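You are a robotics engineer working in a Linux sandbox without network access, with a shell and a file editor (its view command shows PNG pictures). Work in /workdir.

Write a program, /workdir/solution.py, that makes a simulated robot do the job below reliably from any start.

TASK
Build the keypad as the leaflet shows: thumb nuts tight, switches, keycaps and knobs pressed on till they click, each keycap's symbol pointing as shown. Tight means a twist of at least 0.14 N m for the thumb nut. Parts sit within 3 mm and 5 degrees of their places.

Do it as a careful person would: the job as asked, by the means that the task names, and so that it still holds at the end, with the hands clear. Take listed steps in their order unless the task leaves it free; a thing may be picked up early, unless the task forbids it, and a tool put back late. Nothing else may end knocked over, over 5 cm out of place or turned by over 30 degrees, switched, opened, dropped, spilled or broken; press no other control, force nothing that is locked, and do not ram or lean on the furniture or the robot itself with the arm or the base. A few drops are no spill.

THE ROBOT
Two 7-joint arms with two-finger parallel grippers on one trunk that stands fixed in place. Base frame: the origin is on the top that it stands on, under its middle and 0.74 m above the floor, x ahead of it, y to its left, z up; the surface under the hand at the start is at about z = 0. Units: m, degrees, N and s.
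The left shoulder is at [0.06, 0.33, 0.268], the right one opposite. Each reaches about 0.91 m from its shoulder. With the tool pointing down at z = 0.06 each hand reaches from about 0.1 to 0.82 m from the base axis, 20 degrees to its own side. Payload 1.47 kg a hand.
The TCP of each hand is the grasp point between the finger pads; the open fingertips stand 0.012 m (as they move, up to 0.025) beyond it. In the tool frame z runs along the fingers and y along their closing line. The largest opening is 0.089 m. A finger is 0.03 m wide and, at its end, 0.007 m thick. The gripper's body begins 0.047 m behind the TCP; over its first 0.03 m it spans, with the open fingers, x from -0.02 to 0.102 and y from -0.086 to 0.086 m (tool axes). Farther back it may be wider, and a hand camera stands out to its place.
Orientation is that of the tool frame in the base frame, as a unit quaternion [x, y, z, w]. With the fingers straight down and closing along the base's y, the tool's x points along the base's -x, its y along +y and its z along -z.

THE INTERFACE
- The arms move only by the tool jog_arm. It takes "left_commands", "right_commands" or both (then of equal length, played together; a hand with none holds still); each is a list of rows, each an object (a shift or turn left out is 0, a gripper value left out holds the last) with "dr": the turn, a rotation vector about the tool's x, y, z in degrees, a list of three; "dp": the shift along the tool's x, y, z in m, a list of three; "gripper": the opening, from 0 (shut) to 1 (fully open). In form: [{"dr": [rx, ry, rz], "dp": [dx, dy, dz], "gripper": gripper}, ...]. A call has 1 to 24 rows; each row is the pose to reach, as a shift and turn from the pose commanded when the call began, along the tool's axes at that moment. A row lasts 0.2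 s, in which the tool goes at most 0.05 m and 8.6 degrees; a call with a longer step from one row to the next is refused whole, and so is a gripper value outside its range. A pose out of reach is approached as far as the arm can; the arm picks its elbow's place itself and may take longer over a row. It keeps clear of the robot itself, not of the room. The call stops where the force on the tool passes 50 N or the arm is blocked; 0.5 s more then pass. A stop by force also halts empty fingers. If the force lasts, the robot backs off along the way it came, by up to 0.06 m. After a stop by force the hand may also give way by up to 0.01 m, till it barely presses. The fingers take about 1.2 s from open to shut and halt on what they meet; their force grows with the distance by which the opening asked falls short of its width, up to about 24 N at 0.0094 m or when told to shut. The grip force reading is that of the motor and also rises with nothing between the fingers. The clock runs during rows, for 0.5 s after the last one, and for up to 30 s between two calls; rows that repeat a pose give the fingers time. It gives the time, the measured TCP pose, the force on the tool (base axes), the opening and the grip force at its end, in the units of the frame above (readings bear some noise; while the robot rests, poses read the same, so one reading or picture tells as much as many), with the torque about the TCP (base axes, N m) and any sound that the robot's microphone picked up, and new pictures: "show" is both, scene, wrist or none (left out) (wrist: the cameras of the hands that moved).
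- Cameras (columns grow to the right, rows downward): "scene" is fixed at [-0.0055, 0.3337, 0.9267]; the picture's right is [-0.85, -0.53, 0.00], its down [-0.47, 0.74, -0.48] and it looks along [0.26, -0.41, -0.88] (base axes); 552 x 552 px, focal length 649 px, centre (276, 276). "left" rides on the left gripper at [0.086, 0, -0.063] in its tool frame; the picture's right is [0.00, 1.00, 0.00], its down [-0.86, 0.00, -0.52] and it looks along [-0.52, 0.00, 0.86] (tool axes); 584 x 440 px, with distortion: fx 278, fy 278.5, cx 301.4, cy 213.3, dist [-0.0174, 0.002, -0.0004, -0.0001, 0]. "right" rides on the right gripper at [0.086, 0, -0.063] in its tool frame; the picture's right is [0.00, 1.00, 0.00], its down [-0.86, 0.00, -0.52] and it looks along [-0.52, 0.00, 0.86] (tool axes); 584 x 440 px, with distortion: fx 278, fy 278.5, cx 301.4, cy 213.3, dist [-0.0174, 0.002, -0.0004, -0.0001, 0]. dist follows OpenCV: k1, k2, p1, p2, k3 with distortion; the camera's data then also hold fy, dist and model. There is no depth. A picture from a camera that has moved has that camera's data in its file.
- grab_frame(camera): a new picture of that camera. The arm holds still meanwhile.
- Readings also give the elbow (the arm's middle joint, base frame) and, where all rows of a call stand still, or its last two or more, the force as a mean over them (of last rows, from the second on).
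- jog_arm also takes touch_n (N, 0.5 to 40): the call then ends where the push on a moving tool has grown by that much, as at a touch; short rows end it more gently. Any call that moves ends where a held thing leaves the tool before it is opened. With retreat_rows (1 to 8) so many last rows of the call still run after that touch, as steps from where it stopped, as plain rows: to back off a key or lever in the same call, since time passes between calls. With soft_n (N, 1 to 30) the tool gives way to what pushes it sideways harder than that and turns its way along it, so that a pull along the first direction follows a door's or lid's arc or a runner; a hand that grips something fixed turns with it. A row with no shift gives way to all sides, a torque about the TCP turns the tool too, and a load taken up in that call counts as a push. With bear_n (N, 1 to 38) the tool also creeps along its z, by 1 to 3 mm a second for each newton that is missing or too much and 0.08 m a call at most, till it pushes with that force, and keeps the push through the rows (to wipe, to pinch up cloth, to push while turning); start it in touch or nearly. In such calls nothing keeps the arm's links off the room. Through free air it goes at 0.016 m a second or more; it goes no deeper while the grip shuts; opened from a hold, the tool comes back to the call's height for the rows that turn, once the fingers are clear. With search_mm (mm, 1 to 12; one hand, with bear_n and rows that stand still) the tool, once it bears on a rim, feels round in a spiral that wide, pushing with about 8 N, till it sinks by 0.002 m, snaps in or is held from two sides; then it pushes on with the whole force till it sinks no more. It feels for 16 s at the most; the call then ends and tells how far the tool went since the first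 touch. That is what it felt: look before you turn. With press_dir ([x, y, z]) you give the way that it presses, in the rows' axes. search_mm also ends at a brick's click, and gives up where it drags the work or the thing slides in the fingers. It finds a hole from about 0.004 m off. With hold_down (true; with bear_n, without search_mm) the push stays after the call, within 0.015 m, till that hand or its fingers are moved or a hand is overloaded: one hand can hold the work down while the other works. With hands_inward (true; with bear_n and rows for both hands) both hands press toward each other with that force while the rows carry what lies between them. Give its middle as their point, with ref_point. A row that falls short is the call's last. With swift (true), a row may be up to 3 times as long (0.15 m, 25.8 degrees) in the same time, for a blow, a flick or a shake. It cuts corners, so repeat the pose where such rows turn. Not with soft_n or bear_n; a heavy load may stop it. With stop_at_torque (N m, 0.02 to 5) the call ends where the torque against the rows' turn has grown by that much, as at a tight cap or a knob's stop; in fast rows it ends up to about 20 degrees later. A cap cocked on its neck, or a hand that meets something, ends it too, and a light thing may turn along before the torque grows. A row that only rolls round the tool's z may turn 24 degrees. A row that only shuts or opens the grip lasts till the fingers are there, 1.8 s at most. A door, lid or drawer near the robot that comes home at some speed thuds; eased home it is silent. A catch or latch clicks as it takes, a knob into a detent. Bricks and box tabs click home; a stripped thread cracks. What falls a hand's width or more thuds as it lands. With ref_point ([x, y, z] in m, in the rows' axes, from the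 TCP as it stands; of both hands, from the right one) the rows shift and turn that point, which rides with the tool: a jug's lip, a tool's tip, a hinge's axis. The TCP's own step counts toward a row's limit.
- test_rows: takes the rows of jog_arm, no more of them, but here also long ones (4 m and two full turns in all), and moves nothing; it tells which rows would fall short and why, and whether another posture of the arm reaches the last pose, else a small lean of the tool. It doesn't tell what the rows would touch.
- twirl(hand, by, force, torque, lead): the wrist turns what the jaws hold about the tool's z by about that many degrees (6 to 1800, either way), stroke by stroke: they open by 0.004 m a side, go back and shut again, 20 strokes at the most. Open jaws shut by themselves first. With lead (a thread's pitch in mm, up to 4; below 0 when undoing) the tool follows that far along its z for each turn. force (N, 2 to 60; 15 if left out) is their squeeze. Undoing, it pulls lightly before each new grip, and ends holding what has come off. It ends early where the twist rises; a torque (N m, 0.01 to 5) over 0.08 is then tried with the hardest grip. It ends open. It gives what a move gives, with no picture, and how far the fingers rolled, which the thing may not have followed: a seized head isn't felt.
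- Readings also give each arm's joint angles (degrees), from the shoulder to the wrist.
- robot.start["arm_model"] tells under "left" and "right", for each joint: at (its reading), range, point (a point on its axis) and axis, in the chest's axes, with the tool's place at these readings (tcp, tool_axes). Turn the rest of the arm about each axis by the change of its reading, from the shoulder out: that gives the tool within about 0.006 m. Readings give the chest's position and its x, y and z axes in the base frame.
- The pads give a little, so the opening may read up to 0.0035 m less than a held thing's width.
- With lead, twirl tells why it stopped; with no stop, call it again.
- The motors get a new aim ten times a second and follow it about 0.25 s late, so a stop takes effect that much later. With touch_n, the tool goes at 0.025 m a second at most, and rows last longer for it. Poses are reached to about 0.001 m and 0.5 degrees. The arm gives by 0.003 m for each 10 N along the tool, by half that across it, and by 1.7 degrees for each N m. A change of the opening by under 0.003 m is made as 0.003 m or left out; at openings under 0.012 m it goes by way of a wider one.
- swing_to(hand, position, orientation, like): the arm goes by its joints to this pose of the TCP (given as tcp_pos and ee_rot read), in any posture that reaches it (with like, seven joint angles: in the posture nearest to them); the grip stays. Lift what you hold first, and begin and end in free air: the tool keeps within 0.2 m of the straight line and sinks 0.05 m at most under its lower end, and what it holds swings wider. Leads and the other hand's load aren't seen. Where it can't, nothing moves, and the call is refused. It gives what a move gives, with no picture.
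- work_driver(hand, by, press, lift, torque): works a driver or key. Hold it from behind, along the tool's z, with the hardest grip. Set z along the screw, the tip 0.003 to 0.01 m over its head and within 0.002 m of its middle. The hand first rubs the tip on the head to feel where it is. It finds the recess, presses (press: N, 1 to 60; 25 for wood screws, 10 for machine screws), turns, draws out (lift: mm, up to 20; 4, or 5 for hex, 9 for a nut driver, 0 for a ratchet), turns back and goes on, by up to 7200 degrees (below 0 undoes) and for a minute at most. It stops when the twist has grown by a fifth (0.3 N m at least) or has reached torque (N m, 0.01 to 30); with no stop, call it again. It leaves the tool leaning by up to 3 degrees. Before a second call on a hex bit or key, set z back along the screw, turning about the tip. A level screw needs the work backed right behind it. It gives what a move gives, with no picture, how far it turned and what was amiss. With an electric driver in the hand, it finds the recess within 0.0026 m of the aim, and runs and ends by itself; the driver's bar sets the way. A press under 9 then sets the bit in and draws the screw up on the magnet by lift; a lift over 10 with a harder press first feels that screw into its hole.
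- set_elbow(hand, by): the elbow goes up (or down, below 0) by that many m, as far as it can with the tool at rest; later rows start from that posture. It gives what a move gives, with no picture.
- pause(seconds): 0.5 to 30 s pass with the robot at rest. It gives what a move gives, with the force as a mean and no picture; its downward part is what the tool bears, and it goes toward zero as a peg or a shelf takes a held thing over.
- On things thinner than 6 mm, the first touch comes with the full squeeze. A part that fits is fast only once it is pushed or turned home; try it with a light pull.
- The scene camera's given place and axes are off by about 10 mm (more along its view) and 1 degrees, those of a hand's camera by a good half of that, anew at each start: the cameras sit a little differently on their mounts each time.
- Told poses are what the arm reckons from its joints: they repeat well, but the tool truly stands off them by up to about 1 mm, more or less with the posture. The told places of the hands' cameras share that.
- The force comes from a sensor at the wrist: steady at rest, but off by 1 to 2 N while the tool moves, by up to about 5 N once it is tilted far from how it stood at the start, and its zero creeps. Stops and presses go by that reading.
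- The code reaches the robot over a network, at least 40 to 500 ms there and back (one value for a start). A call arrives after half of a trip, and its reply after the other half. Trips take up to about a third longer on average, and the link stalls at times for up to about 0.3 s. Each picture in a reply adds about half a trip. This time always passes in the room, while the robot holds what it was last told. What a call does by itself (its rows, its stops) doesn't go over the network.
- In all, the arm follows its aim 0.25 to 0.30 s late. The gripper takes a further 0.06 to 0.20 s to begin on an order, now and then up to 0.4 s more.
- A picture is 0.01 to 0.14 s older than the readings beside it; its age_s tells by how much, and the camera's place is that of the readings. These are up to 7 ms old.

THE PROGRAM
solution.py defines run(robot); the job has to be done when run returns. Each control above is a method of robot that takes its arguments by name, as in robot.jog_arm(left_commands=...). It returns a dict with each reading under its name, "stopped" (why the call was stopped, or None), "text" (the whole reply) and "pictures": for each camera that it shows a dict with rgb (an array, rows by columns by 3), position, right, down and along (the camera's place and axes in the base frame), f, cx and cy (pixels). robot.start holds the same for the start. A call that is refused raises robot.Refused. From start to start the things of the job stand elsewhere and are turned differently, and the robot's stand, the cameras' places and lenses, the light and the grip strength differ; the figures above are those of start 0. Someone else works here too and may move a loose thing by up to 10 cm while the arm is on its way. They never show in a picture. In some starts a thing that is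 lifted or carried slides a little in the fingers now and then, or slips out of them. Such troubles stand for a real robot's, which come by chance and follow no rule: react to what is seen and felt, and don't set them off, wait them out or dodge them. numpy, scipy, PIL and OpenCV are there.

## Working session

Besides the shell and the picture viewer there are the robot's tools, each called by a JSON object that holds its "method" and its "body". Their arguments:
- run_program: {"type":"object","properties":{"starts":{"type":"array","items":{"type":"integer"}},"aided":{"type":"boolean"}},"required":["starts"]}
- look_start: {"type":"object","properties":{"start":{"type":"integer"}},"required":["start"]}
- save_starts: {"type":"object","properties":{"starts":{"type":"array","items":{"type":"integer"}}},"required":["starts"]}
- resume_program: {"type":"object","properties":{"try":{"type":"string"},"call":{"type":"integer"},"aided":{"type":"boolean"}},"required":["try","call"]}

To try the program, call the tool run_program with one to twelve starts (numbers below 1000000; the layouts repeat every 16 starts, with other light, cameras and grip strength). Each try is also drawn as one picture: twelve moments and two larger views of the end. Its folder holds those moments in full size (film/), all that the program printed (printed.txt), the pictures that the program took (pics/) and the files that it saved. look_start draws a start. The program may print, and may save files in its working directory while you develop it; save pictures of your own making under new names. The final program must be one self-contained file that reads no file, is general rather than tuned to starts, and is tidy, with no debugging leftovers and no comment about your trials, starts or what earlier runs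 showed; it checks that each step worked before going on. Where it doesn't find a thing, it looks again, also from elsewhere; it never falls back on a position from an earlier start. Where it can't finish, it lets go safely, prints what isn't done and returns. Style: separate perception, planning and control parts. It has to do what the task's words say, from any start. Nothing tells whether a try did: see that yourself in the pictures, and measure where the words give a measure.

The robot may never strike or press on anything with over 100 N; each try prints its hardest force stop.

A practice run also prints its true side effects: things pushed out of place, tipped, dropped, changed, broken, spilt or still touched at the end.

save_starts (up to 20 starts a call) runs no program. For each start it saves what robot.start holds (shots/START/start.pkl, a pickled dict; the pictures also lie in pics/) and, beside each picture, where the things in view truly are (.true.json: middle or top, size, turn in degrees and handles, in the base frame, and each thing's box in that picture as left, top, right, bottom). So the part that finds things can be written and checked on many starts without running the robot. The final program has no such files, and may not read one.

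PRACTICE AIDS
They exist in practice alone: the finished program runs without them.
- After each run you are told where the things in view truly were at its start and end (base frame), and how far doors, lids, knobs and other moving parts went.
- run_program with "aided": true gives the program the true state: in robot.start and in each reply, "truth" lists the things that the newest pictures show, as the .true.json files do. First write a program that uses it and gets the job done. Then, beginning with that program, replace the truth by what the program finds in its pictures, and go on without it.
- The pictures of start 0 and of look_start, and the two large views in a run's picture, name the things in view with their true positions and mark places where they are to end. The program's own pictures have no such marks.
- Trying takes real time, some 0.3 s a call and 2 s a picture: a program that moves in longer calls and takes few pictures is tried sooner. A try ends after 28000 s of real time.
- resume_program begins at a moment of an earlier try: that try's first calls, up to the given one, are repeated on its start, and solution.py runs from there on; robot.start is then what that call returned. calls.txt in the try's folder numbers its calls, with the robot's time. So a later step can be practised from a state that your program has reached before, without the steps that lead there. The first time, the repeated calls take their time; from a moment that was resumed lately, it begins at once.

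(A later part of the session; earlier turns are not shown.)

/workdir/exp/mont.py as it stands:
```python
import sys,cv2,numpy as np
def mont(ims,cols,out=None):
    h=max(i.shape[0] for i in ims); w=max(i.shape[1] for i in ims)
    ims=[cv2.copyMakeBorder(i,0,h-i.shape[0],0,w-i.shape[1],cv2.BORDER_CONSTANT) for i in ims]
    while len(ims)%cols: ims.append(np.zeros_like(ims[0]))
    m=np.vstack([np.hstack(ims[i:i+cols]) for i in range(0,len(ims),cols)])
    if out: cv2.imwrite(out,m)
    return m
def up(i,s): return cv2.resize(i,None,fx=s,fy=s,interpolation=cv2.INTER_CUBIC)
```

```bash
cd /workdir && cat src/e_planning.py
```

```text
# ==========================================================================
# Planning: what lies where, and how a hand can get at it
# ==========================================================================

SHOULDERS = {"left": np.array([0.06, 0.33]), "right": np.array([0.06, -0.33])}
ROBOT_FEET = ((SHOULDERS["left"], 0.064), (SHOULDERS["right"], 0.064), (np.zeros(2), 0.045))
FINGERS_DOWN = make_pose(np.diag([-1.0, 1.0, -1.0]))
ROW_SHIFT, ROW_TURN = 0.045, 7.8
HALF_FINGER = 0.015
HOVER = 0.055
FLIP_PITCH = -64


@dataclass(eq=False)
class Part:
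    kind: str
    pose: np.ndarray

    @property
    def shape(self):
        return SHAPES[self.kind]

    @property
    def corners(self):
        return transform(self.pose, self.shape.corners)

    @property
    def middle(self):
        return self.pose @ self.shape.middle

    @property
    def toppled(self):
        return self.pose[2, 2] < np.cos(np.radians(45 if self.kind in LARGE else 20))

    @property
    def blockers(self):
        return [(solid, self.pose) for solid in self.shape.solids]


@dataclass(eq=False)
class Grasp:
    """A way to take a part; purpose is "fit", "move" or "flip"."""
    hand: str
    tool: np.ndarray
    width: float
    opening: float
    purpose: str
    cost: float
    spin: float = 0.0


class Room:
    """What is known of the table: the keypad so far, the loose parts and the clutter."""

    def __init__(self):
        self.case, self.keypad, self.fitted = None, case_shape(), []
        self.loose = []
        self.clutter = np.zeros(MAP_SIZE, np.float32)
        self.failed_grasps = []

    def take_in(self, site, spin=0.0):
        self.fitted.append(site)
        self.keypad.add(SHAPES[site.kind], site.seat @ turn("z", spin))

    def blockers(self, but=None):
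        keypad = [] if self.case is None or but is self.case else self.keypad.solids
        return ([(solid, self.case.pose) for solid in keypad]
                + [blocker for part in self.loose if part is not but for blocker in part.blockers])

    def blockers_near(self, part):
        reach = np.linalg.norm(part.shape.size) / 2 + 0.04
        return [(solid, pose) for solid, pose in self.blockers(part) if solid.depth(
            transform(invert(pose), part.middle[:3, 3])) > -reach]

    def lying_on(self, part):
        """The loose parts that cover a part, wholly or partly."""
        def cells(body):
            mask = np.zeros(MAP_SIZE, np.uint8)
            return cv2.fillConvexPoly(mask, footprint(body.shape, body.pose), 1) > 0

        def height(body, points):
            if body.kind in SMALL:
                return body.middle[2, 3]
            origin, normal = body.pose[:3, 3], body.pose[:3, 2]
            return origin[2] - (points.mean(0) - origin[:2]) @ normal[:2] / normal[2]

        mine, covers = cells(part), []
        for other in self.loose:
            shared = MAP_POINTS[mine & cells(other)]
            if other is not part and len(shared) > 25 and (height(other, shared)
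                                                           > height(part, shared) + 2 * MM):
                covers.append(other)
        return covers


class Obstacles:
    """Height maps of all that a hand has to keep clear of."""

    def __init__(self, room, but=None):
        known = np.zeros(MAP_SIZE, np.float32)
        for solid, pose in room.blockers(but):
            inside = cv2.fillConvexPoly(np.zeros(MAP_SIZE, np.uint8), footprint(solid, pose), 1) > 0
            top = transform(pose, solid.high)
            normal = pose[:3, 2]
            if normal[2] > 0.8:
                heights = top[0, 2] - (MAP_POINTS[inside] - top[0, :2]) @ normal[:2] / normal[2]
            else:
                heights = transform(pose, solid.corners)[:, 2].max()
            known[inside] = np.maximum(known[inside], heights)
        for middle, radius in ROBOT_FEET:
            distance = np.linalg.norm(MAP_POINTS - middle, axis=-1)
            known[distance < radius] = 0.012
            known[distance < radius - 0.018] = 0.4
        self.maps = np.dstack([cv2.dilate(known, disc(0.003)), cv2.dilate(known, disc(0.009)),
                               np.float32(room.clutter)])
        self.clearance = CELL * cv2.distanceTransform(
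            np.uint8((known == 0) & (room.clutter == 0)), cv2.DIST_L2, 5)

    def risk(self, points):
        """0 where the points are clear of everything, 10 and more where they hit a known thing."""
        heights = sample(self.maps, to_cells(points), cv2.INTER_NEAREST)
        depths = np.where(heights > 0, heights - points[..., 2:], 0).reshape(-1, 3)
        hit, close, unsure = np.clip(depths.max(0), 0, None)
        return (10 * (hit > 0) + 20 * np.mean(depths[:, 0] > 0) + 1.2 * (close > 0)
                + 4 * np.tanh(unsure / 0.012) + 20 * np.mean(depths[:, 2] > 0))

    def hand_risk(self, tool, opening):
        return self.risk(transform(tool, hand_points(round(opening, 3))))


def tool_pose(position, yaw, pitch=0.0):
    """The tool with its fingers down. At yaw 0 they close along y and the camera is at -x;
    a pitch above 0 lowers the camera's side."""
    return flat_pose(*position, yaw) @ turn("y", -pitch) @ FINGERS_DOWN


def heading(tool):
    return np.degrees(np.arctan2(-tool[0, 1], tool[1, 1]))


def bearing(hand, pose):
    """The direction and distance of a pose from a hand's shoulder."""
    x, y = pose[:2, 3] - SHOULDERS[hand]
    return np.degrees(np.arctan2(y, x)), np.hypot(x, y)


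def wrist_angle(hand, tool):
    return (heading(tool) - bearing(hand, tool)[0]) % 360


def strain(hand, tool):
    """0 for a pose in the middle of an arm's range, growing toward its limits."""
    distance = bearing(hand, tool)[1]
    forearm = bearing(hand, tool @ shift(z=-0.27))[1]
    outward = np.degrees(np.arcsin(np.clip((distance - forearm) / 0.27, -1, 1)))
    other = bearing(HANDS[hand == "left"], tool)[1]
    return (max(0.21 - forearm, 0) * 60 + max(forearm - 0.45, 0) * 5 + max(forearm - 0.66, 0) * 150
            + max(0.25 - other, 0) * 60 + max(outward - 10 - 90 * max(distance - 0.3, 0), 0) * 0.3
            + max(abs(wrist_angle(hand, tool) - 175) - 150, 0) * 0.12)


def straight_path(start, end, step=ROW_SHIFT):
    motion = invert(start) @ end
    vector = np.r_[motion[:3, 3], np.radians(rotation_vector(motion))]
    count = int(np.ceil(max(np.linalg.norm(vector[:3]) / step,
                            np.degrees(np.linalg.norm(vector[3:])) / ROW_TURN, 1e-6)))
    return [start @ small_pose(vector * i / count) for i in range(1, count + 1)]


def arc_path(hand, start, end):
    """A way round the shoulder on which the wrist stays within its range."""
    def coordinates(pose):
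        lean = rotation_vector(turn("z", -heading(pose)) @ pose @ FINGERS_DOWN)
        return np.r_[bearing(hand, pose), pose[2, 3], wrist_angle(hand, pose), lean]

    def pose_at(direction, distance, z, wrist, *lean):
        angle = np.radians(direction)
        x, y = SHOULDERS[hand] + distance * np.array([np.cos(angle), np.sin(angle)])
        return (flat_pose(x, y, z, direction + wrist)
                @ small_pose(np.r_[0, 0, 0, np.radians(lean)]) @ FINGERS_DOWN)

    first, last = coordinates(start), coordinates(end)
    change = last - first
    length = np.linalg.norm([np.radians(change[0]) * max(first[1], last[1]), *change[1:3]])
    angle = np.linalg.norm([change[0] + change[3], *change[4:]])
    count = int(np.ceil(max(length / ROW_SHIFT, angle / ROW_TURN, abs(change[3]) / 12, 1e-6)))
    return [pose_at(*(first + change * i / count)) for i in range(1, count + 1)]


def open_air(hand, tool):
    """An upright pose with the same wrist angle, away from the robot and the table's far side."""
    direction = np.clip(bearing(hand, tool)[0] * (1 if hand == "right" else -1), 30, 60)
    direction *= 1 if hand == "right" else -1
    x, y = SHOULDERS[hand] + 0.33 * np.array([np.cos(np.radians(direction)),
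                                              np.sin(np.radians(direction))])
    return tool_pose((x, y, tool[2, 3]), direction + wrist_angle(hand, tool))


def routes(hand, start, end, points, obstacles):
    """Ways through free air for a hand whose outline is the points, the safest first."""
    def raised(pose, floor):
        return shift(z=max(floor - transform(pose, points)[:, 2].min(), 0)) @ pose

    ways = []
    for floor, detour in itertools.product((0.05, 0.09, 0.15), (False, True)):
        stops = [start, raised(start, floor), raised(end, floor), end]
        if detour:
            stops[2:2] = [open_air(hand, stops[1]), open_air(hand, stops[2])]
        path = [pose for a, b in zip(stops, stops[1:]) if not np.allclose(a, b, atol=1e-4)
                for pose in arc_path(hand, a, b)] or [end]
        flight = [pose for pose in path if min(gap(pose, start), gap(pose, end)) > 0.004] or [end]
        cost = max(obstacles.risk(transform(pose, points[::2]) - (0, 0, 0.008))
                   + max(strain(hand, pose) - 3, 0) for pose in flight)
        ways.append((cost + 8 * floor + 0.7 * detour, path))
    return [path for _, path in sorted(ways, key=lambda way: way[0])]


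def level_frame(part):
    """A level frame under a small part's middle; if it lies on its side, its top faces -x."""
    up = part.pose[:3, 2]
    on_side = abs(up[2]) < np.cos(np.radians(20))
    yaw = np.degrees(np.arctan2(-up[1], -up[0])) if on_side else yaw_of(part.pose)
    return flat_pose(*part.middle[:2, 3], part.corners[:, 2].min(), yaw), on_side


def pinch(frame, x, y, tip, yaw, pitch, width, middle=0.0, aside=0.0):
    """The tool round the point (x, y, middle) of a frame, its lowest corner at the height tip."""
    sine, cosine = np.sin(np.radians(pitch)), np.cos(np.radians(pitch))
    depth = (middle - tip - HALF_FINGER * abs(sine) + aside * sine) / cosine
    return frame @ tool_pose((x, y, middle), yaw, pitch) @ shift(-aside, 0, depth - tip_reach(width))


def holds(part):
    """The ways to close the fingers on a part, as (tool, width, purpose, cost)."""
    pitches = (12, -12, 24, -24, 34, -36, -48)
    if part.kind in LARGE:
        for x, y, tip, yaw, width, cost, fits in LARGE_HOLDS[part.kind]:
            for pitch in (0,) + pitches:
                low = tip if pitch == 0 or part.kind != "weight" else 1.5
                tool = pinch(part.pose, x * MM, y * MM, low * MM, yaw, pitch, width * MM,
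                             (low + 5) * MM)
                purpose = "fit" if fits and pitch == 0 else "move"
                yield tool, width * MM, purpose, cost + abs(pitch) / 30
        return
    frame, on_side = level_frame(part)
    middle = part.middle[2, 3] - frame[2, 3]
    level = tilt_of(part.pose) < 3
    for yaw in range(0, 360, 30):
        square = yaw % 90 == 0 or (part.kind in ROUND and not on_side)
        width = np.ptp(transform(invert(frame @ turn("z", yaw)), part.corners)[:, 1])
        if square and part.toppled and (yaw == 0 or not on_side):
            for pitch in (10, 0):
                tool = pinch(frame, 0, 0, 1.2 * MM, yaw, pitch, width, middle, -8 * MM)
                yield tool, width, "flip", 1 - pitch / 10
        if square and level and not part.toppled:
            tip, neck = SMALL_HOLDS.get(part.kind, SMALL_HOLDS["cap"])
            for aside in (0, 5, -5):
                tool = pinch(frame, 0, 0, tip * MM, yaw, 0, neck * MM, middle, aside * MM)
                yield tool, neck * MM, "fit", abs(aside) * 0.3
        for pitch, aside in [(0, 0), (0, 9), (0, -9)] + [(p, np.sign(p) * 8) for p in pitches]:
            tool = pinch(frame, 0, 0, 1.3 * MM, yaw, pitch, width, middle, aside * MM)
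            yield tool, width, "move", abs(pitch) / 30 + 0.2 * bool(aside) + 5 * (not square)


def fitting_cost(hand, tool, width, room, obstacles):
    """How awkward a tool pose at the keypad is; the camera should look along the keypad."""
    local = invert(room.case.pose) @ tool
    camera = transform(local, CAMERA_MOUNT[:3, 3])
    return (strain(hand, tool) + obstacles.hand_risk(tool, width + 0.007)
            + 2.5 * abs(np.sin(np.radians(heading(local)))) + 4 * max(abs(camera[0]) - 0.08, 0))


def grasps(part, site, room, busy_hand):
    """The grasps for a part, the best first; without a site, only those that move it aside."""
    obstacles, found = Obstacles(room, part), []
    for tool, width, purpose, cost in holds(part):
        openings = [min(width + slack, FULL_OPENING) for slack in (0.014, 0.008)]
        risks = [obstacles.hand_risk(tool, opening) + extra
                 for opening, extra in zip(openings, (0, 0.5))]
        cost += min(risks) + sum(6 for failed in room.failed_grasps if gap(failed, tool) < 0.006
                                 and np.linalg.norm(rotation_vector(invert(failed) @ tool)) < 10)
        if purpose == "fit" and site is None:
            purpose = "move"
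        for hand in HANDS:
            grasp = Grasp(hand, tool, width, openings[np.argmin(risks)], purpose,
                          cost + strain(hand, tool) + 0.4 * (hand != busy_hand))
            if purpose == "fit":
                def spin_cost(spin):
                    goal = room.case.pose @ site.seat @ turn("z", spin) @ invert(part.pose) @ tool
                    twist = abs(wrist_angle(hand, goal) - wrist_angle(hand, tool))
                    return fitting_cost(hand, goal, width, room, obstacles) + twist / 600
                extra, grasp.spin = min((spin_cost(spin), spin) for spin in spins(part, tool, room, site))
                found.append(replace(grasp, cost=grasp.cost + extra))
            found.append(replace(grasp, purpose="flip") if purpose == "flip" else
                         replace(grasp, purpose="move", cost=grasp.cost + 4.5))
    return sorted(found, key=lambda grasp: grasp.cost)


def spins(part, tool, room, site):
    """The turns about its own axis with which a part is right at its site."""
    if part.kind in ROUND:
        return [yaw - heading(invert(part.pose) @ tool) for yaw in range(0, 360, 90)]
    return {"weight": (0, 180), "switch": (0, 90, 180, 270)}.get(part.kind, (0,))


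def workable(case, room):
    """Whether a hand can work, and turn right round, at both ends of a case that stands there."""
    for x, y in STUDS:
        stud = case @ shift(x * MM, y * MM)
        ring = transform(stud, lift_ring(circle(110), 90))
        if (sample(np.float32(room.clutter), to_cells(ring)).max() > 0.09
                or any(np.linalg.norm(stud[:2, 3] - foot) < 0.12 + radius for foot, radius in ROBOT_FEET)):
            return False
    ends = [case @ shift(x * MM, y * MM) for x, y in STUDS]
    return any(all(0.21 < bearing(hand, end)[1] < 0.66 for end in ends) for hand in HANDS)


def resting_places(part, held, hand, tool, room, flip=False):
    """Tool poses that set a held part down on free table, the best first."""
    obstacles, places = Obstacles(room, part), []
    spots = MAP_POINTS[::8, ::8].reshape(-1, 2)
    distances = np.linalg.norm(spots - SHOULDERS[hand], axis=1)
    spots = spots[(distances > 0.24) & (distances < 0.58) & (spots[:, 0] > 0.17)
                  & (np.abs(spots[:, 1]) < 0.3)]
    hull = part.shape.corners
    hull = np.vstack([a + (b - a) * np.linspace(0, 1, 14)[:, None] for a, b in
                      itertools.combinations(part.shape.solids[0].low[::max(1, len(hull) // 100)][:8], 2)])
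    for yaw in range(0, 360, 15):
        if flip:
            pose = tool_pose((0, 0, 0), yaw, FLIP_PITCH) @ held
        elif part.kind in LARGE:
            pose = turn("z", yaw)
        else:
            pose = turn("z", yaw) @ invert(level_frame(part)[0]) @ part.pose
        body = np.vstack([transform(pose, part.shape.corners),
                          transform(pose @ invert(held), hand_points(0.02)) if flip else np.zeros((0, 3))])
        pose = shift(*-(pose @ part.shape.middle)[:2, 3], -body[:, 2].min()) @ pose
        outline = transform(pose, hull)[:, :2]
        room_round = sample(obstacles.clearance, to_cells(spots[:, None] + outline)).min(1)
        merit = (3 * np.minimum(room_round / 0.035, 1) - 10 * (room_round < 0.004)
                 - 2 * np.linalg.norm(spots - tool[:2, 3], axis=1))
        for i in np.argsort(-merit)[:60 if part.kind == "case" or flip else 8]:
            goal = shift(*spots[i]) @ pose @ invert(held)
            wrist = wrist_angle(hand, goal)
            cost = strain(hand, goal) - merit[i] + abs(wrist - wrist_angle(hand, tool)) / 300
            if flip and abs(wrist % 180 - 90) > 20:
                continue
            if part.kind == "case" and not workable(shift(*spots[i]) @ pose, room):
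                continue
            places.append((cost + obstacles.hand_risk(goal, part.shape.size[1] + 0.012), goal))
    return [goal for _, goal in sorted(places, key=lambda place: place[0])]
```

```bash
cd /workdir && cat src/f_control.py && cat exp/dev.py && cat exp/lib.py && cat exp/mk.sh && ls exp && cat exp/prep.py
```

```text
# ==========================================================================
# Control
# ==========================================================================

SHOULDERS = {"left": np.array([0.06, 0.33]), "right": np.array([0.06, -0.33])}
FINGERS_DOWN = make_pose(np.diag([-1.0, 1.0, -1.0]))
ROW_SHIFT, ROW_TURN, CALL_ROWS = 0.045, 7.8, 24


def tool_pose(position, yaw, pitch=0.0):
    """The tool with its fingers down; at yaw 0 they close along y and the camera is at -x."""
    return flat_pose(*position, yaw) @ turn("y", -pitch) @ FINGERS_DOWN


def heading(tool):
    return np.degrees(np.arctan2(-tool[0, 1], tool[1, 1]))


def bearing(hand, pose):
    """The direction and distance of a pose from a hand's shoulder."""
    x, y = pose[:2, 3] - SHOULDERS[hand]
    return np.degrees(np.arctan2(y, x)), np.hypot(x, y)


def straight_path(start, end, step=ROW_SHIFT):
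    motion = invert(start) @ end
    vector = np.r_[motion[:3, 3], np.radians(rotation_vector(motion))]
    count = int(np.ceil(max(np.linalg.norm(vector[:3]) / step,
                            np.degrees(np.linalg.norm(vector[3:])) / ROW_TURN, 1e-6)))
    return [start @ small_pose(vector * i / count) for i in range(1, count + 1)]


def arc_path(hand, start, end):
    """A way round the shoulder on which the wrist stays within its range."""
    def coordinates(pose):
        direction, distance = bearing(hand, pose)
        lean = rotation_vector(turn("z", -heading(pose)) @ pose @ FINGERS_DOWN)
        return np.r_[direction, distance, pose[2, 3], (heading(pose) - direction) % 360, lean]

    def pose_at(direction, distance, z, wrist, *lean):
        angle = np.radians(direction)
        x, y = SHOULDERS[hand] + distance * np.array([np.cos(angle), np.sin(angle)])
        return (flat_pose(x, y, z, direction + wrist)
                @ small_pose(np.r_[0, 0, 0, np.radians(lean)]) @ FINGERS_DOWN)

    first, last = coordinates(start), coordinates(end)
    change = last - first
    length = np.linalg.norm([np.radians(change[0]) * max(first[1], last[1]), *change[1:3]])
    angle = np.linalg.norm([change[0] + change[3], *change[4:]])
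    count = int(np.ceil(max(length / ROW_SHIFT, angle / ROW_TURN, abs(change[3]) / 12, 1e-6)))
    return [pose_at(*(first + change * i / count)) for i in range(1, count + 1)]


class Arm:
    """One arm: it keeps track of the commanded pose, from which the robot counts its rows."""

    def __init__(self, robot, hand):
        self.robot, self.hand, self.lens = robot, hand, Lens()
        self.reply = robot.start
        self.aim, self.aim_samples = self.pose, 1

    def reading(self, name):
        return self.reply[f"{self.hand}_{name}"]

    @property
    def pose(self):
        return make_pose(Rotation.from_quat(self.reading("ee_rot")).as_matrix(),
                         self.reading("tcp_pos"))

    @property
    def opening(self):
        return self.reading("grip_width")

    @property
    def force(self):
        return np.array(self.reading("wrist_force"))

    def rows(self, path, opening=None):
        steps = [invert(self.aim) @ pose for pose in path]
        grip = {} if opening is None else {"gripper": float(np.clip(opening / FULL_OPENING, 0, 1))}
        return {f"{self.hand}_commands": [
            dict(dp=step[:3, 3].tolist(), dr=rotation_vector(step).tolist(), **grip)
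            for step in steps]}

    def reaches(self, path):
        reply = self.robot.test_rows(**self.rows(path))
        return "every row is in reach" in reply["text"]

    def follow(self, path, opening=None, **options):
        """Runs along the path; tells whether its end was reached without a stop."""
        for first in range(0, len(path), CALL_ROWS):
            stretch = path[first:first + CALL_ROWS]
            self.reply = self.robot.jog_arm(**self.rows(stretch, opening), **options)
            error = invert(stretch[-1]) @ self.pose
            if self.reply["stopped"] or np.linalg.norm(error[:3, 3]) > 4 * MM:
                self.aim, self.aim_samples = self.pose, 1
                return False
            self.aim_samples = min(self.aim_samples + 1, 8)
            error = np.r_[error[:3, 3], np.radians(rotation_vector(error))]
            self.aim = stretch[-1] @ small_pose(error / self.aim_samples)
        return True

    def move(self, target, opening=None, step=ROW_SHIFT, **options):
        return self.follow(straight_path(self.aim, target, step), opening, **options)

    def travel(self, target, opening=None):
        return self.follow(arc_path(self.hand, self.aim, target), opening)

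    def grip(self, opening):
        self.follow([self.aim], opening)

    def look(self):
        picture = self.robot.grab_frame(camera=self.hand)["pictures"][self.hand]
        return View(picture, self.lens, self.pose, self.opening)

# ---------------------------------------------------------------- development only
import pickle, os, time
np.set_printoptions(suppress=True, linewidth=200, precision=2)
KIND={'keypad case':'case','switch plate':'plate','circuit board':'board','brass weight':'weight','key switch':'switch','thumb nut':'nut','dial knob':'knob'}
class Spy:
    """logs calls"""
    def __init__(s, robot):
        s.r=robot; s.start=robot.start; s.Refused=robot.Refused; s.n=0; s.truth=robot.start.get('truth'); s.verbose=False
    def __getattr__(s, name):
        f=getattr(s.r,name)
        def call(**kw):
            r=f(**kw); s.n+=1
            if r.get('truth'): s.truth=r['truth']
            return r
        return call
def say(a,tag=''):
    L=a.reply; e=a.pose@invert(a.aim)
    extra=[l for l in L['text'].split('\n') if not l.startswith(('left_','right_','chest','t:','left joints','right joints'))]
    print(f'[{a.robot.n}]',tag,a.hand[0],'t',L['t'],'p',a.pose[:3,3]*1e3,'e',(a.pose[:3,3]-a.aim[:3,3])*1e3,rotation_vector(e),'F',a.force,'T',a.reading('torque'),'w',a.opening,a.reading('finger_force'),[x[:400] for x in extra])
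def pp(p): return np.r_[p[:3,3]*1e3,rotation_vector(p@turn('z',-yaw_of(p)))[:2],yaw_of(p)]
def draw(v,items,scale=3):
    im=cv2.resize((255*(v.rgb[:,:,::-1]/255.)**0.7).astype(np.uint8),None,fx=scale,fy=scale,interpolation=cv2.INTER_CUBIC)
    for shape,pose in items:
        o=Outline(v,shape,pose); off,cl=o.measure(1.5)
        for u,a,c in zip(o.pixels,off,cl): cv2.circle(im,tuple(np.round((u+0.5)*scale-0.5).astype(int)),1 if scale>2 else 0,(0,255,0) if abs(a)<0.9 and c>0.4 else (0,0,255),-1)
    return im
_k=[0]
def snap(v,items,name,scale=2):
    _k[0]+=1; cv2.imwrite(f'd{_k[0]:02d}_{name}.jpg',draw(v,items,scale),[1,92])
def truth_of(robot,kind):
    return [t for t in robot.truth if KIND.get(t['name'],t['name'].split()[0])==kind]
def look_pose(target,dist,yaw,ang=31):
    T=tool_pose((0,0,0),yaw); along=T[:3,:3]@np.array([-np.sin(np.radians(ang)),0,np.cos(np.radians(ang))])
    return tool_pose(np.array(target)-dist*along-T[:3,:3]@np.array([0.086,0,-0.063]),yaw)
def checkpoint(robot,arms,name,**kw):
    pickle.dump(dict(arms={h:(a.aim,a.aim_samples,a.lens.mount,a.lens.white) for h,a in arms.items()},**kw),open(f'ck_{name}.pkl','wb')); print('CHECKPOINT',name,'call',robot.n)
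def restore(arms,path):
    d=pickle.load(open('/workdir/runs/'+path,'rb'))
    for h,a in arms.items(): a.aim,a.aim_samples,a.lens.mount,a.lens.white=d['arms'][h]
    return d
def fit(kind,pose,v,fr,tag='',shape=None):
    sh=shape or SHAPES[kind]; p=refine(sh,pose,[v],fr); print('   fit',kind,tag,'d',pp(invert(pose)@p),'sup %.2f'%support(sh,p,[v])); return p
def top_shape():
    shape=Shape(2)
    shape.body(rectangle(98,31),0.5,CASE_TOP,foot=0.3,sides=0.5,top=0.5)
    shape.body(rectangle(95.05,29.05),PLATE_FOOT,PLATE_TOP,foot=0,sides=0)
    for x,y in KEYS+SHAFTS: shape.mark(rectangle(7,7,x,y),PLATE_TOP)
    return shape
def pick(a,kind,pose,z_tip,width,yaw,pitch=0,zc=0.008):
    s_,c_=abs(np.sin(np.radians(pitch))),np.cos(np.radians(pitch)); d=(zc-z_tip-0.015*s_)/c_
    G=lambda p: tool_pose((*p[:2,3],zc),yaw_of(p)+yaw,pitch)@shift(z=d-tip_reach(width))
    fr=play(5,0,0,0 if kind in('nut','knob') else 5)
    a.travel(shift(z=0.06)@G(pose)); a.grip(width+0.014); v=a.look(); pose=fit(kind,pose,v,fr)
    a.move(shift(z=0.02)@G(pose)); v=a.look(); pose=fit(kind,pose,v,fr)
    a.move(G(pose),touch_n=4); say(a,'down'); a.grip(0); say(a,'grip'); v=a.look(); pose=fit(kind,pose,v,fr); held=invert(a.pose)@pose
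    snap(v,[(SHAPES[kind],pose)],kind+'_grip',3)
    a.move(shift(z=0.06)@a.aim); say(a,'lift')
    return held
VIEWLOG=[]
_look=Arm.look
def _logged_look(self):
    v=_look(self); v.index=len(VIEWLOG)
    pickle.dump(dict(pic=v.picture,hand=self.hand,tool=v.tool,opening=v.opening,mount=self.lens.mount,truth=self.robot.truth,n=self.robot.n),open(f'view{v.index:03d}.pkl','wb')); VIEWLOG.append(0)
    return v
Arm.look=_logged_look
def brief(a,tag=''):
    L=a.reply; extra=[l.replace("the force on the tool changed by as much as was asked; the commanded pose now lies on the row's line, as far along as the tool got",'touch') for l in L['text'].split('\n') if not l.startswith(('left_','right_','chest','t:','left joints','right joints'))]
    print(f'[{a.robot.n}]',tag,a.hand[0],'t',L['t'],'p',a.pose[:3,3]*1e3,'F',a.force,'w',a.opening,[x[:300] for x in extra])
import sys,pickle,glob,time; sys.path.insert(0,'/workdir/exp')
for f in sorted(glob.glob('/workdir/src/[a-z]_*.py')): exec(compile(open(f).read(),f,'exec'))
from mont import *
np.set_printoptions(suppress=True,linewidth=200,precision=2)
def draw(v,items,scale=3,box=None,col=None):
    im=cv2.resize((255*(v.rgb[:,:,::-1]/255.)**0.7).astype(np.uint8),None,fx=scale,fy=scale,interpolation=cv2.INTER_CUBIC); U=[]
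    for shape,pose in items:
        o=Outline(v,shape,pose); off,cl=o.measure(1.5)
        if len(off): U.append(o.pixels)
        for u,a,c in zip(o.pixels,off,cl): cv2.circle(im,tuple(np.round((u+0.5)*scale-0.5).astype(int)),1 if scale>2 else 0,(0,255,0) if abs(a)<0.9 and c>0.4 else (0,0,255),-1)
    if box:
        c=((U[0].min(0)+U[0].max(0))/2*scale) if U else np.array(im.shape[1::-1])/2; im=cv2.getRectSubPix(im,box,tuple(map(float,c)))
    return im
def load_views(run):
    L=pickle.load(open(f'/workdir/runs/{run}/log.pkl','rb')); lens={h:Lens() for h in HANDS}; V=[]
    for d in L:
        if d['hand'] in HANDS:
            v=View(d['pic'],lens[d['hand']],make_pose(d['R'],d['p']),d['w']); v.hand=d['hand']; v.name=d['name']; V.append(v)
    return L,V,lens
KIND={'keypad case':'case','switch plate':'plate','circuit board':'board','brass weight':'weight','key switch':'switch','thumb nut':'nut','dial knob':'knob'}
def truths(L):
    T={}
    for d in L:
        for t in d['truth'] or []:
            k=KIND.get(t['name'],t['name'].split()[0] if 'keycap' in t['name'] else None)
            if k: T[k,tuple(t['centre'])]=dict(t,kind=k)
    return list(T.values())
SURVEYS=['004_start0']+['006_start%d'%s for s in (1,2,3,5,6,9,11,13,14,15)]
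def survey(run):
    P=pickle.load(open('/workdir/exp/prep.pkl','rb'))[run]; L,V,lens=load_views(run)
    for h in HANDS: lens[h].mount=P['mount'][h]; lens[h].grey=P['grey'][h]
    return V,P['T'],P['large']
#!/bin/bash
cd /workdir; cat src/[a-f]_*.py exp/dev.py "$@" > solution.py; python3 -m py_compile solution.py
base.py
cal.py
col.py
dev.py
fitcore.py
geo1.py
geo2.py
geo3.py
geo4.py
geo5.py
geo6.py
geo7.pkl
lib.py
m1.py
m10.py
m2.py
m3.py
m4.py
m5.py
m6.py
m7.py
m8.py
m9.py
mk.sh
mont.py
mounts.pkl
ortho.py
prep.pkl
prep.py
show.py
sv.py
t1.py
t2.py
t3.py
t4.py
t5.py
vw.py
from lib import *
out={}
for run in SURVEYS:
    L,V,lens=load_views(run); T=truths(L); F=[]; t0=time.process_time()
    for h in HANDS:
        W=[v for v in V if v.hand==h]; F.append(calibrate_on_fingers(W)); lens[h].grey=find_grey(W)
    m0={h:lens[h].mount for h in HANDS}; B=[]; fits=[]; K=[]
    for k,z in (('board',0.012),('plate',0.016),('case',0.02),('weight',0.008)):
        maps,_=colour_maps(V,z,[k],B); s,p=find_large(k,V,maps[k],B)
        if s>0.36: B+=[(so,p) for so in SHAPES[k].solids]; fits.append((SHAPES[k],p  )); K.append((k,s))
    [calibrate_on_parts([v for v in V if v.hand==h],fits) for h in HANDS]; P=[refine(sh,p,best_views(V,sh,p,6),play(5,3,0 if sh is SHAPES['case'] else 1,2)) for sh,p in fits]; o=run
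    for h,f in zip(HANDS,F):
        d=lens[h].mount@invert(m0[h]); o+=f' | {h} {np.round(d[:3,3]*1e3,2)} {np.round(rotation_vector(d),2)} {f:.2f}'
    print(o,'%.0f'%(time.process_time()-t0)); o='     '
    for (k,s),p in zip(K,P):
        t=[t for t in T if t['kind']==k][0]; c=(p@SHAPES[k].middle)[:3,3]
        o+=f" | {k} {s:.2f}>{support(SHAPES[k],p,best_views(V,SHAPES[k],p,6)):.2f} {np.round((c-t['centre'])*1e3,1)} {tilt_of(p):.1f}/{t['tilt']}"
    print(o)
    out[run]=dict(mount={h:lens[h].mount for h in HANDS},grey={h:lens[h].grey for h in HANDS},T=T,large={k:p for (k,s),p in zip(K,P)})
pickle.dump(out,open('/workdir/exp/prep.pkl','wb'))
```

View /workdir/start0/pics/000_scene.png

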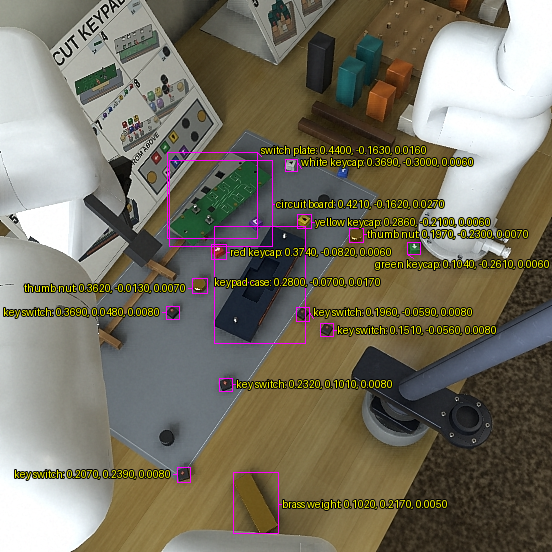

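```bash
cd /workdir && ls runs && cat exp/m4.py exp/m5.py exp/m6.py exp/m7.py exp/m8.py | head -200; cat exp/mont.py exp/vw.py exp/show.py exp/t5.py
```

```text
002_start0
003_start0
004_start0
005_start7
006_start1
006_start11
006_start13
006_start14
006_start15
006_start2
006_start3
006_start5
006_start6
006_start9
007_start7
008_start7
009_start7
010_start10
011_start10
012_start10
013_start10
014_start10
015_start10
016_start10
017_start10
018_start10
019_start10
020_start10
def run(robot):
    robot=Spy(robot); arms={h:Arm(robot,h) for h in HANDS}; a=arms['left']
    case=restore(arms,'011_start10/ck_plate.pkl')['case']; TOP=top_shape()
    held=pick(a,'nut',flat_pose(0.197,-0.084,0,-90),0.002,0.021,0)
    goal=lambda z: case@shift(-0.084,0,z)@turn('z',180)@invert(held)
    a.travel(goal(0.07)); a.move(goal(0.041)); v=a.look(); held=invert(a.pose)@fit('nut',a.pose@held,v,play(3,0,0,0))
    v.hide_behind(SHAPES['nut'],a.pose@held); case=fit('top',case,v,play(3,1,0,2),shape=TOP); snap(v,[(TOP,case)],'hover',3)
    a.move(goal(0.026),step=0.002,touch_n=3); say(a,'touch'); print('part',pp(invert(case)@a.pose@held))
    v=a.look(); snap(v,[(SHAPES['nut'],a.pose@held)],'on',3)
    checkpoint(robot,arms,'nut_on',case=case,held=held)
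    for i in range(3):
        a.reply=robot.twirl(hand='left',by=720,force=15,torque=0.18,lead=0.8); a.aim=a.pose; say(a,'twirl'); print([t for t in a.reply.get('truth',[]) if 'nut' in t['name'] or 'case' in t['name']], list(a.reply))
        v=a.look(); snap(v,[(TOP,case)],'twirl',3); print([(t['centre'],t['yaw'],t['tilt']) for t in robot.truth if 'nut' in t['name'] or 'case' in t['name']])
def run(robot):
    robot=Spy(robot); arms={h:Arm(robot,h) for h in HANDS}; a=arms['left']
    case=restore(arms,'012_start10/ck_nut_on.pkl')['case']; TOP=top_shape(); a.aim=a.pose
    for i in range(3):
        a.reply=robot.twirl(hand='left',by=720,force=15,torque=0.18,lead=0.8); a.aim=a.pose; say(a,'twirl'); print(a.reply['stopped'])
        v=a.look(); case=fit('top',case,v,play(3,0,0,3),shape=TOP); snap(v,[(TOP,case)],'twirl',3); print([(t['centre'],t['yaw'],t['tilt']) for t in robot.truth if 'nut' in t['name'] or 'case' in t['name']])
def run(robot):
    robot=Spy(robot); arms={h:Arm(robot,h) for h in HANDS}; a=arms['left']; r=arms['right']
    case=restore(arms,'012_start10/ck_nut_on.pkl')['case']; TOP=top_shape()
    def tr(): print('  T',[(t['name'][-5:],t['centre'],t['yaw'],t['tilt'],t['foot_top_z']) for t in robot.truth if 'nut' in t['name'] or 'case' in t['name'] or 'plate' in t['name']])
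    def twirl(a,by,**kw):
        a.reply=robot.twirl(hand=a.hand,by=by,lead=0.8,**kw); a.aim,a.aim_samples=a.pose,1; say(a,'twirl'); print('heading',heading(a.pose)); tr()
    def measure(a,x):
        nonlocal case
        v=a.look(); case=refine(TOP,case,[v],play(5,0,0,3),(8,6,4)); case=fit('top',case,v,play(3,0,0,3),shape=TOP); n=fit('nut',case@shift(x,0,0.028),v,play(0.3,5,0,0)); print('nut z',pp(invert(case)@n)); snap(v,[(TOP,case),(SHAPES['nut'],n)],'nut',3)
    print('heading',heading(a.pose))
    twirl(a,1440,force=15); measure(a,-0.084)
    a.move(shift(z=0.1)@a.aim); a.travel(tool_pose((0.3,0.4,0.25),120))
    V=[]
    for p,yaw in [((0.36,-0.25,0.22),-30),((0.24,-0.14,0.22),-100),((0.22,-0.22,0.24),180)]:
        r.travel(tool_pose(p,yaw)); V.append(r.look())
    print('cal',calibrate_mount(V))
    held=pick(r,'nut',flat_pose(0.219,-0.315,0,180),0.001,0.021,0,15,0.009); a=r
    goal=lambda z: case@shift(0.084,0,z)@turn('z',-90)@invert(held)
    a.travel(goal(0.07)); a.move(goal(0.041)); v=a.look(); held=invert(a.pose)@fit('nut',a.pose@held,v,play(3,0,0,0))
    v.hide_behind(SHAPES['nut'],a.pose@held); case=fit('top',case,v,play(3,1,0,2),shape=TOP); snap(v,[(TOP,case)],'hover',3)
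    a.move(goal(0.026),step=0.002,touch_n=3); say(a,'touch'); print('part',pp(invert(case)@a.pose@held))
    a.grip(0.032); a.move(shift(z=0.02)@a.aim); tr()
    G=lambda x,z: case@shift(x,0,z+tip_reach(0.022))@turn('z',-90)@FINGERS_DOWN
    a.move(G(0.084,0.05)); measure(a,0.084); a.move(G(0.084,0.034)); say(a,'regrip')
    twirl(a,1440,force=15); measure(a,0.084)
    checkpoint(robot,arms,'loose',case=case)
    twirl(a,1000,force=15); measure(a,0.084)
    a.move(shift(z=0.04)@a.aim); a.travel(G(-0.084,0.07)); measure(a,-0.084); a.move(G(-0.084,0.030))
    twirl(a,1000,force=15); measure(a,-0.084)
    twirl(a,1000,force=15,torque=0.2); measure(a,-0.084)
    a.move(shift(z=0.04)@a.aim); a.travel(G(0.084,0.07)); measure(a,0.084); a.move(G(0.084,0.029))
    twirl(a,1000,force=15,torque=0.2); measure(a,0.084)
    a.move(shift(z=0.04)@a.aim); a.travel(G(-0.084,0.07)); measure(a,-0.084); a.move(G(-0.084,0.029))
    twirl(a,1000,force=15,torque=0.2); measure(a,-0.084)
    checkpoint(robot,arms,'tight',case=case)
def run(robot):
    robot=Spy(robot); arms={h:Arm(robot,h) for h in HANDS}; a=arms['left']
    case=restore(arms,'011_start10/ck_plate.pkl')['case']; TOP=top_shape()
    def tr(n): print('  T',[(t['centre'],t['yaw'],t['tilt'],t['foot_top_z']) for t in robot.truth if n in t['name'] and np.hypot(t['centre'][0]-.304,t['centre'][1]+.13)<0.07])
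    def take(kind,pose,z_tip,width):
        G=lambda p: tool_pose((*p[:2,3],z_tip+tip_reach(width)),yaw_of(p)); fr=play(5,0,0,0 if kind in('nut','knob') else 5)
        a.travel(shift(z=0.05)@G(pose)@shift(-0.07)); a.grip(width+0.012); v1=a.look(); pose=fit(kind,pose,v1,fr,'top')
        a.move(shift(z=0.02)@G(pose)); v=a.look(); pose=refine(SHAPES[kind],pose,[v1,v],fr+play(0,2,0,0)); print('   both',pp(pose))
        a.move(G(pose),touch_n=4); a.grip(0); brief(a,'grip'); v=a.look(); p2=fit(kind,pose,v,fr,'grip'); held=invert(a.pose)@p2
        a.move(shift(z=0.06)@a.aim); return held
    def put(kind,held,xy,z_seat,z_hover,off,name,bear=20):
        nonlocal case
        goal=lambda z: case@shift((xy[0]+off[0])*MM,(xy[1]+off[1])*MM,z)@invert(held)
        a.travel(goal(0.075)); a.move(goal(z_hover)); v=a.look(); fit(kind,a.pose@held,v,play(3,0,0,0 if kind=='knob' else 3),'hover')
        v.hide_behind(SHAPES[kind],a.pose@held); case=fit('top',case,v,play(3,1,0,2),shape=TOP)
        a.move(goal(z_seat-0.001),step=0.002,touch_n=3); brief(a,'touch'); print('part',pp(invert(case)@a.pose@held))
        a.follow([a.aim]*10,bear_n=bear,**({'search_mm':3} if any(off) else {})); a.aim=a.pose; brief(a,'bear'); print('part',pp(invert(case)@a.pose@held))
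        v=a.look(); fit(kind,a.pose@held,v,play(3,3,0,0),'pressed'); snap(v,[(SHAPES[kind],a.pose@held)],kind,3)
        a.grip(a.opening+0.008); brief(a,'open'); a.move(shift(z=0.05)@a.aim); v=a.look(); tr(name); case=fit('top',case,v,play(3,0,0,2),shape=TOP)
        p=fit(kind,case@shift(xy[0]*MM,xy[1]*MM,z_seat),v,play(0.3,4,0,0),'seated')
    for (x,y,yaw),xy,off in [((0.264,0.062,-88),KEYS[0],(0,0)),((0.29,0.018,-114),KEYS[1],(1.5,1)),((0.267,0.152,-89),KEYS[3],(0,0))]:
        put('switch',take('switch',flat_pose(x,y,0,yaw),0.0065,0.015),xy,0.022,0.034,off,'switch')
    checkpoint(robot,arms,'sw',case=case)
    put('purple',take('purple',flat_pose(0.366,-0.213,0,-155),0.002,0.018),KEYS[0],0.033,0.043,(0,0),'keycap')
    put('knob',take('knob',flat_pose(0.139,-0.117,0,-150),0.004,0.018),SHAFTS[0],0.028,0.045,(0,0),'knob')
    checkpoint(robot,arms,'kn',case=case)
def run(robot):
    robot=Spy(robot); arms={h:Arm(robot,h) for h in HANDS}; a=arms['left']
    case=restore(arms,'011_start10/ck_plate.pkl')['case']; a.aim=a.pose
    def tr(): v=a.look(); print([(t['centre'],t['yaw'],t['tilt']) for t in robot.truth if 'switch' in t['name'] and abs(t['centre'][0]-0.28)<0.05 and abs(t['centre'][1]-0.0)<0.1])
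    a.travel(tool_pose((0.3215,-0.0765,0.106),-89)); brief(a,'travel'); print(a.reply['stopped']); tr()
    robot.pause(seconds=2); tr()
import sys,cv2,numpy as np
def mont(ims,cols,out=None):
    h=max(i.shape[0] for i in ims); w=max(i.shape[1] for i in ims)
    ims=[cv2.copyMakeBorder(i,0,h-i.shape[0],0,w-i.shape[1],cv2.BORDER_CONSTANT) for i in ims]
    while len(ims)%cols: ims.append(np.zeros_like(ims[0]))
    m=np.vstack([np.hstack(ims[i:i+cols]) for i in range(0,len(ims),cols)])
    if out: cv2.imwrite(out,m)
    return m
def up(i,s): return cv2.resize(i,None,fx=s,fy=s,interpolation=cv2.INTER_CUBIC)
import sys,glob,cv2,pickle; sys.path.insert(0,'/workdir/exp')
from mont import *
# vw.py run cols scale crop idx...
run=sorted(glob.glob(f'/workdir/runs/{sys.argv[1]}*'))[-1]; cols=int(sys.argv[2]); S=float(sys.argv[3]); c=[int(x) for x in sys.argv[4].split(',')] if sys.argv[4]!='-' else [0,0,584,440]; ims=[]
idx=[]
for a in sys.argv[5:]:
    idx+=list(range(int(a.split('-')[0]),int(a.split('-')[1])+1)) if '-' in a else [int(a)]
for i in idx:
    try: d=pickle.load(open(f'{run}/view{i:03d}.pkl','rb'))
    except FileNotFoundError: continue
    im=d['pic']['rgb'] if 'rgb' in d['pic'] else cv2.imdecode(d['png'],1)
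    im=(255*(im[c[1]:c[3],c[0]:c[2],::-1]/255.)**0.7).astype(np.uint8); im=cv2.resize(im,None,fx=S,fy=S,interpolation=cv2.INTER_CUBIC if S>=1 else cv2.INTER_AREA); cv2.putText(im,f"{i} n{d['n']}",(4,16),0,0.55,(0,255,255),1); ims.append(im)
mont(ims,min(cols,len(ims)),'/workdir/v/a.png')
import sys,glob,cv2; sys.path.insert(0,'/workdir/exp')
from mont import *
# show.py run cols width pattern...
run=sorted(glob.glob(f'/workdir/runs/{sys.argv[1]}*'))[-1]; cols=int(sys.argv[2]); W=int(sys.argv[3]); ims=[]
for p in sys.argv[4:]:
    crop=None
    if ':' in p: p,c=p.split(':'); crop=[float(x) for x in c.split(',')]
    for f in sorted(glob.glob(f'{run}/{p}*')):
        if not f.endswith(('.png','.jpg')): continue
        im=cv2.imread(f)
        if crop: h,w=im.shape[:2]; im=im[int(crop[1]*h):int(crop[3]*h),int(crop[0]*w):int(crop[2]*w)]
        im=cv2.resize(im,None,fx=W/im.shape[1],fy=W/im.shape[1],interpolation=cv2.INTER_AREA if W<im.shape[1] else cv2.INTER_CUBIC); cv2.putText(im,f.split('/')[-1][:-4],(4,16),0,0.55,(0,255,255),1); ims.append(im)
mont(ims,min(cols,len(ims)),'/workdir/v/a.png')
from lib import *
ims=[]
for run in [r for r in SURVEYS if r.split('start')[1] in sys.argv[1:]]:
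    V,T,P=survey(run); t0=time.process_time()
    B=[(so,p) for k,p in P.items() for so in SHAPES[k].solids]
    F=find_small(V,B); B+=[(so,p) for k,p in F for so in SHAPES[k].solids]
    H=find_clutter(V,B); print(run,len(F),sorted(k for k,p in F),time.process_time()-t0)
    rgb=fuse(V,0,(),lambda v,px: cv2.remap(v.lifted,px,None,cv2.INTER_LINEAR))[0][...,::-1].astype(np.uint8).copy()
    for lvl,c in ((0.001,(0,0,255)),(0.06,(255,0,255))): cv2.drawContours(rgb,cv2.findContours(np.uint8(H>lvl),cv2.RETR_LIST,cv2.CHAIN_APPROX_SIMPLE)[0],-1,c,1)
    for so,p in B: cv2.polylines(rgb,[footprint(so,p)],True,(0,255,255))
    ims.append(rgb[::-1])
mont(ims,4,'/workdir/v/a.png')
```

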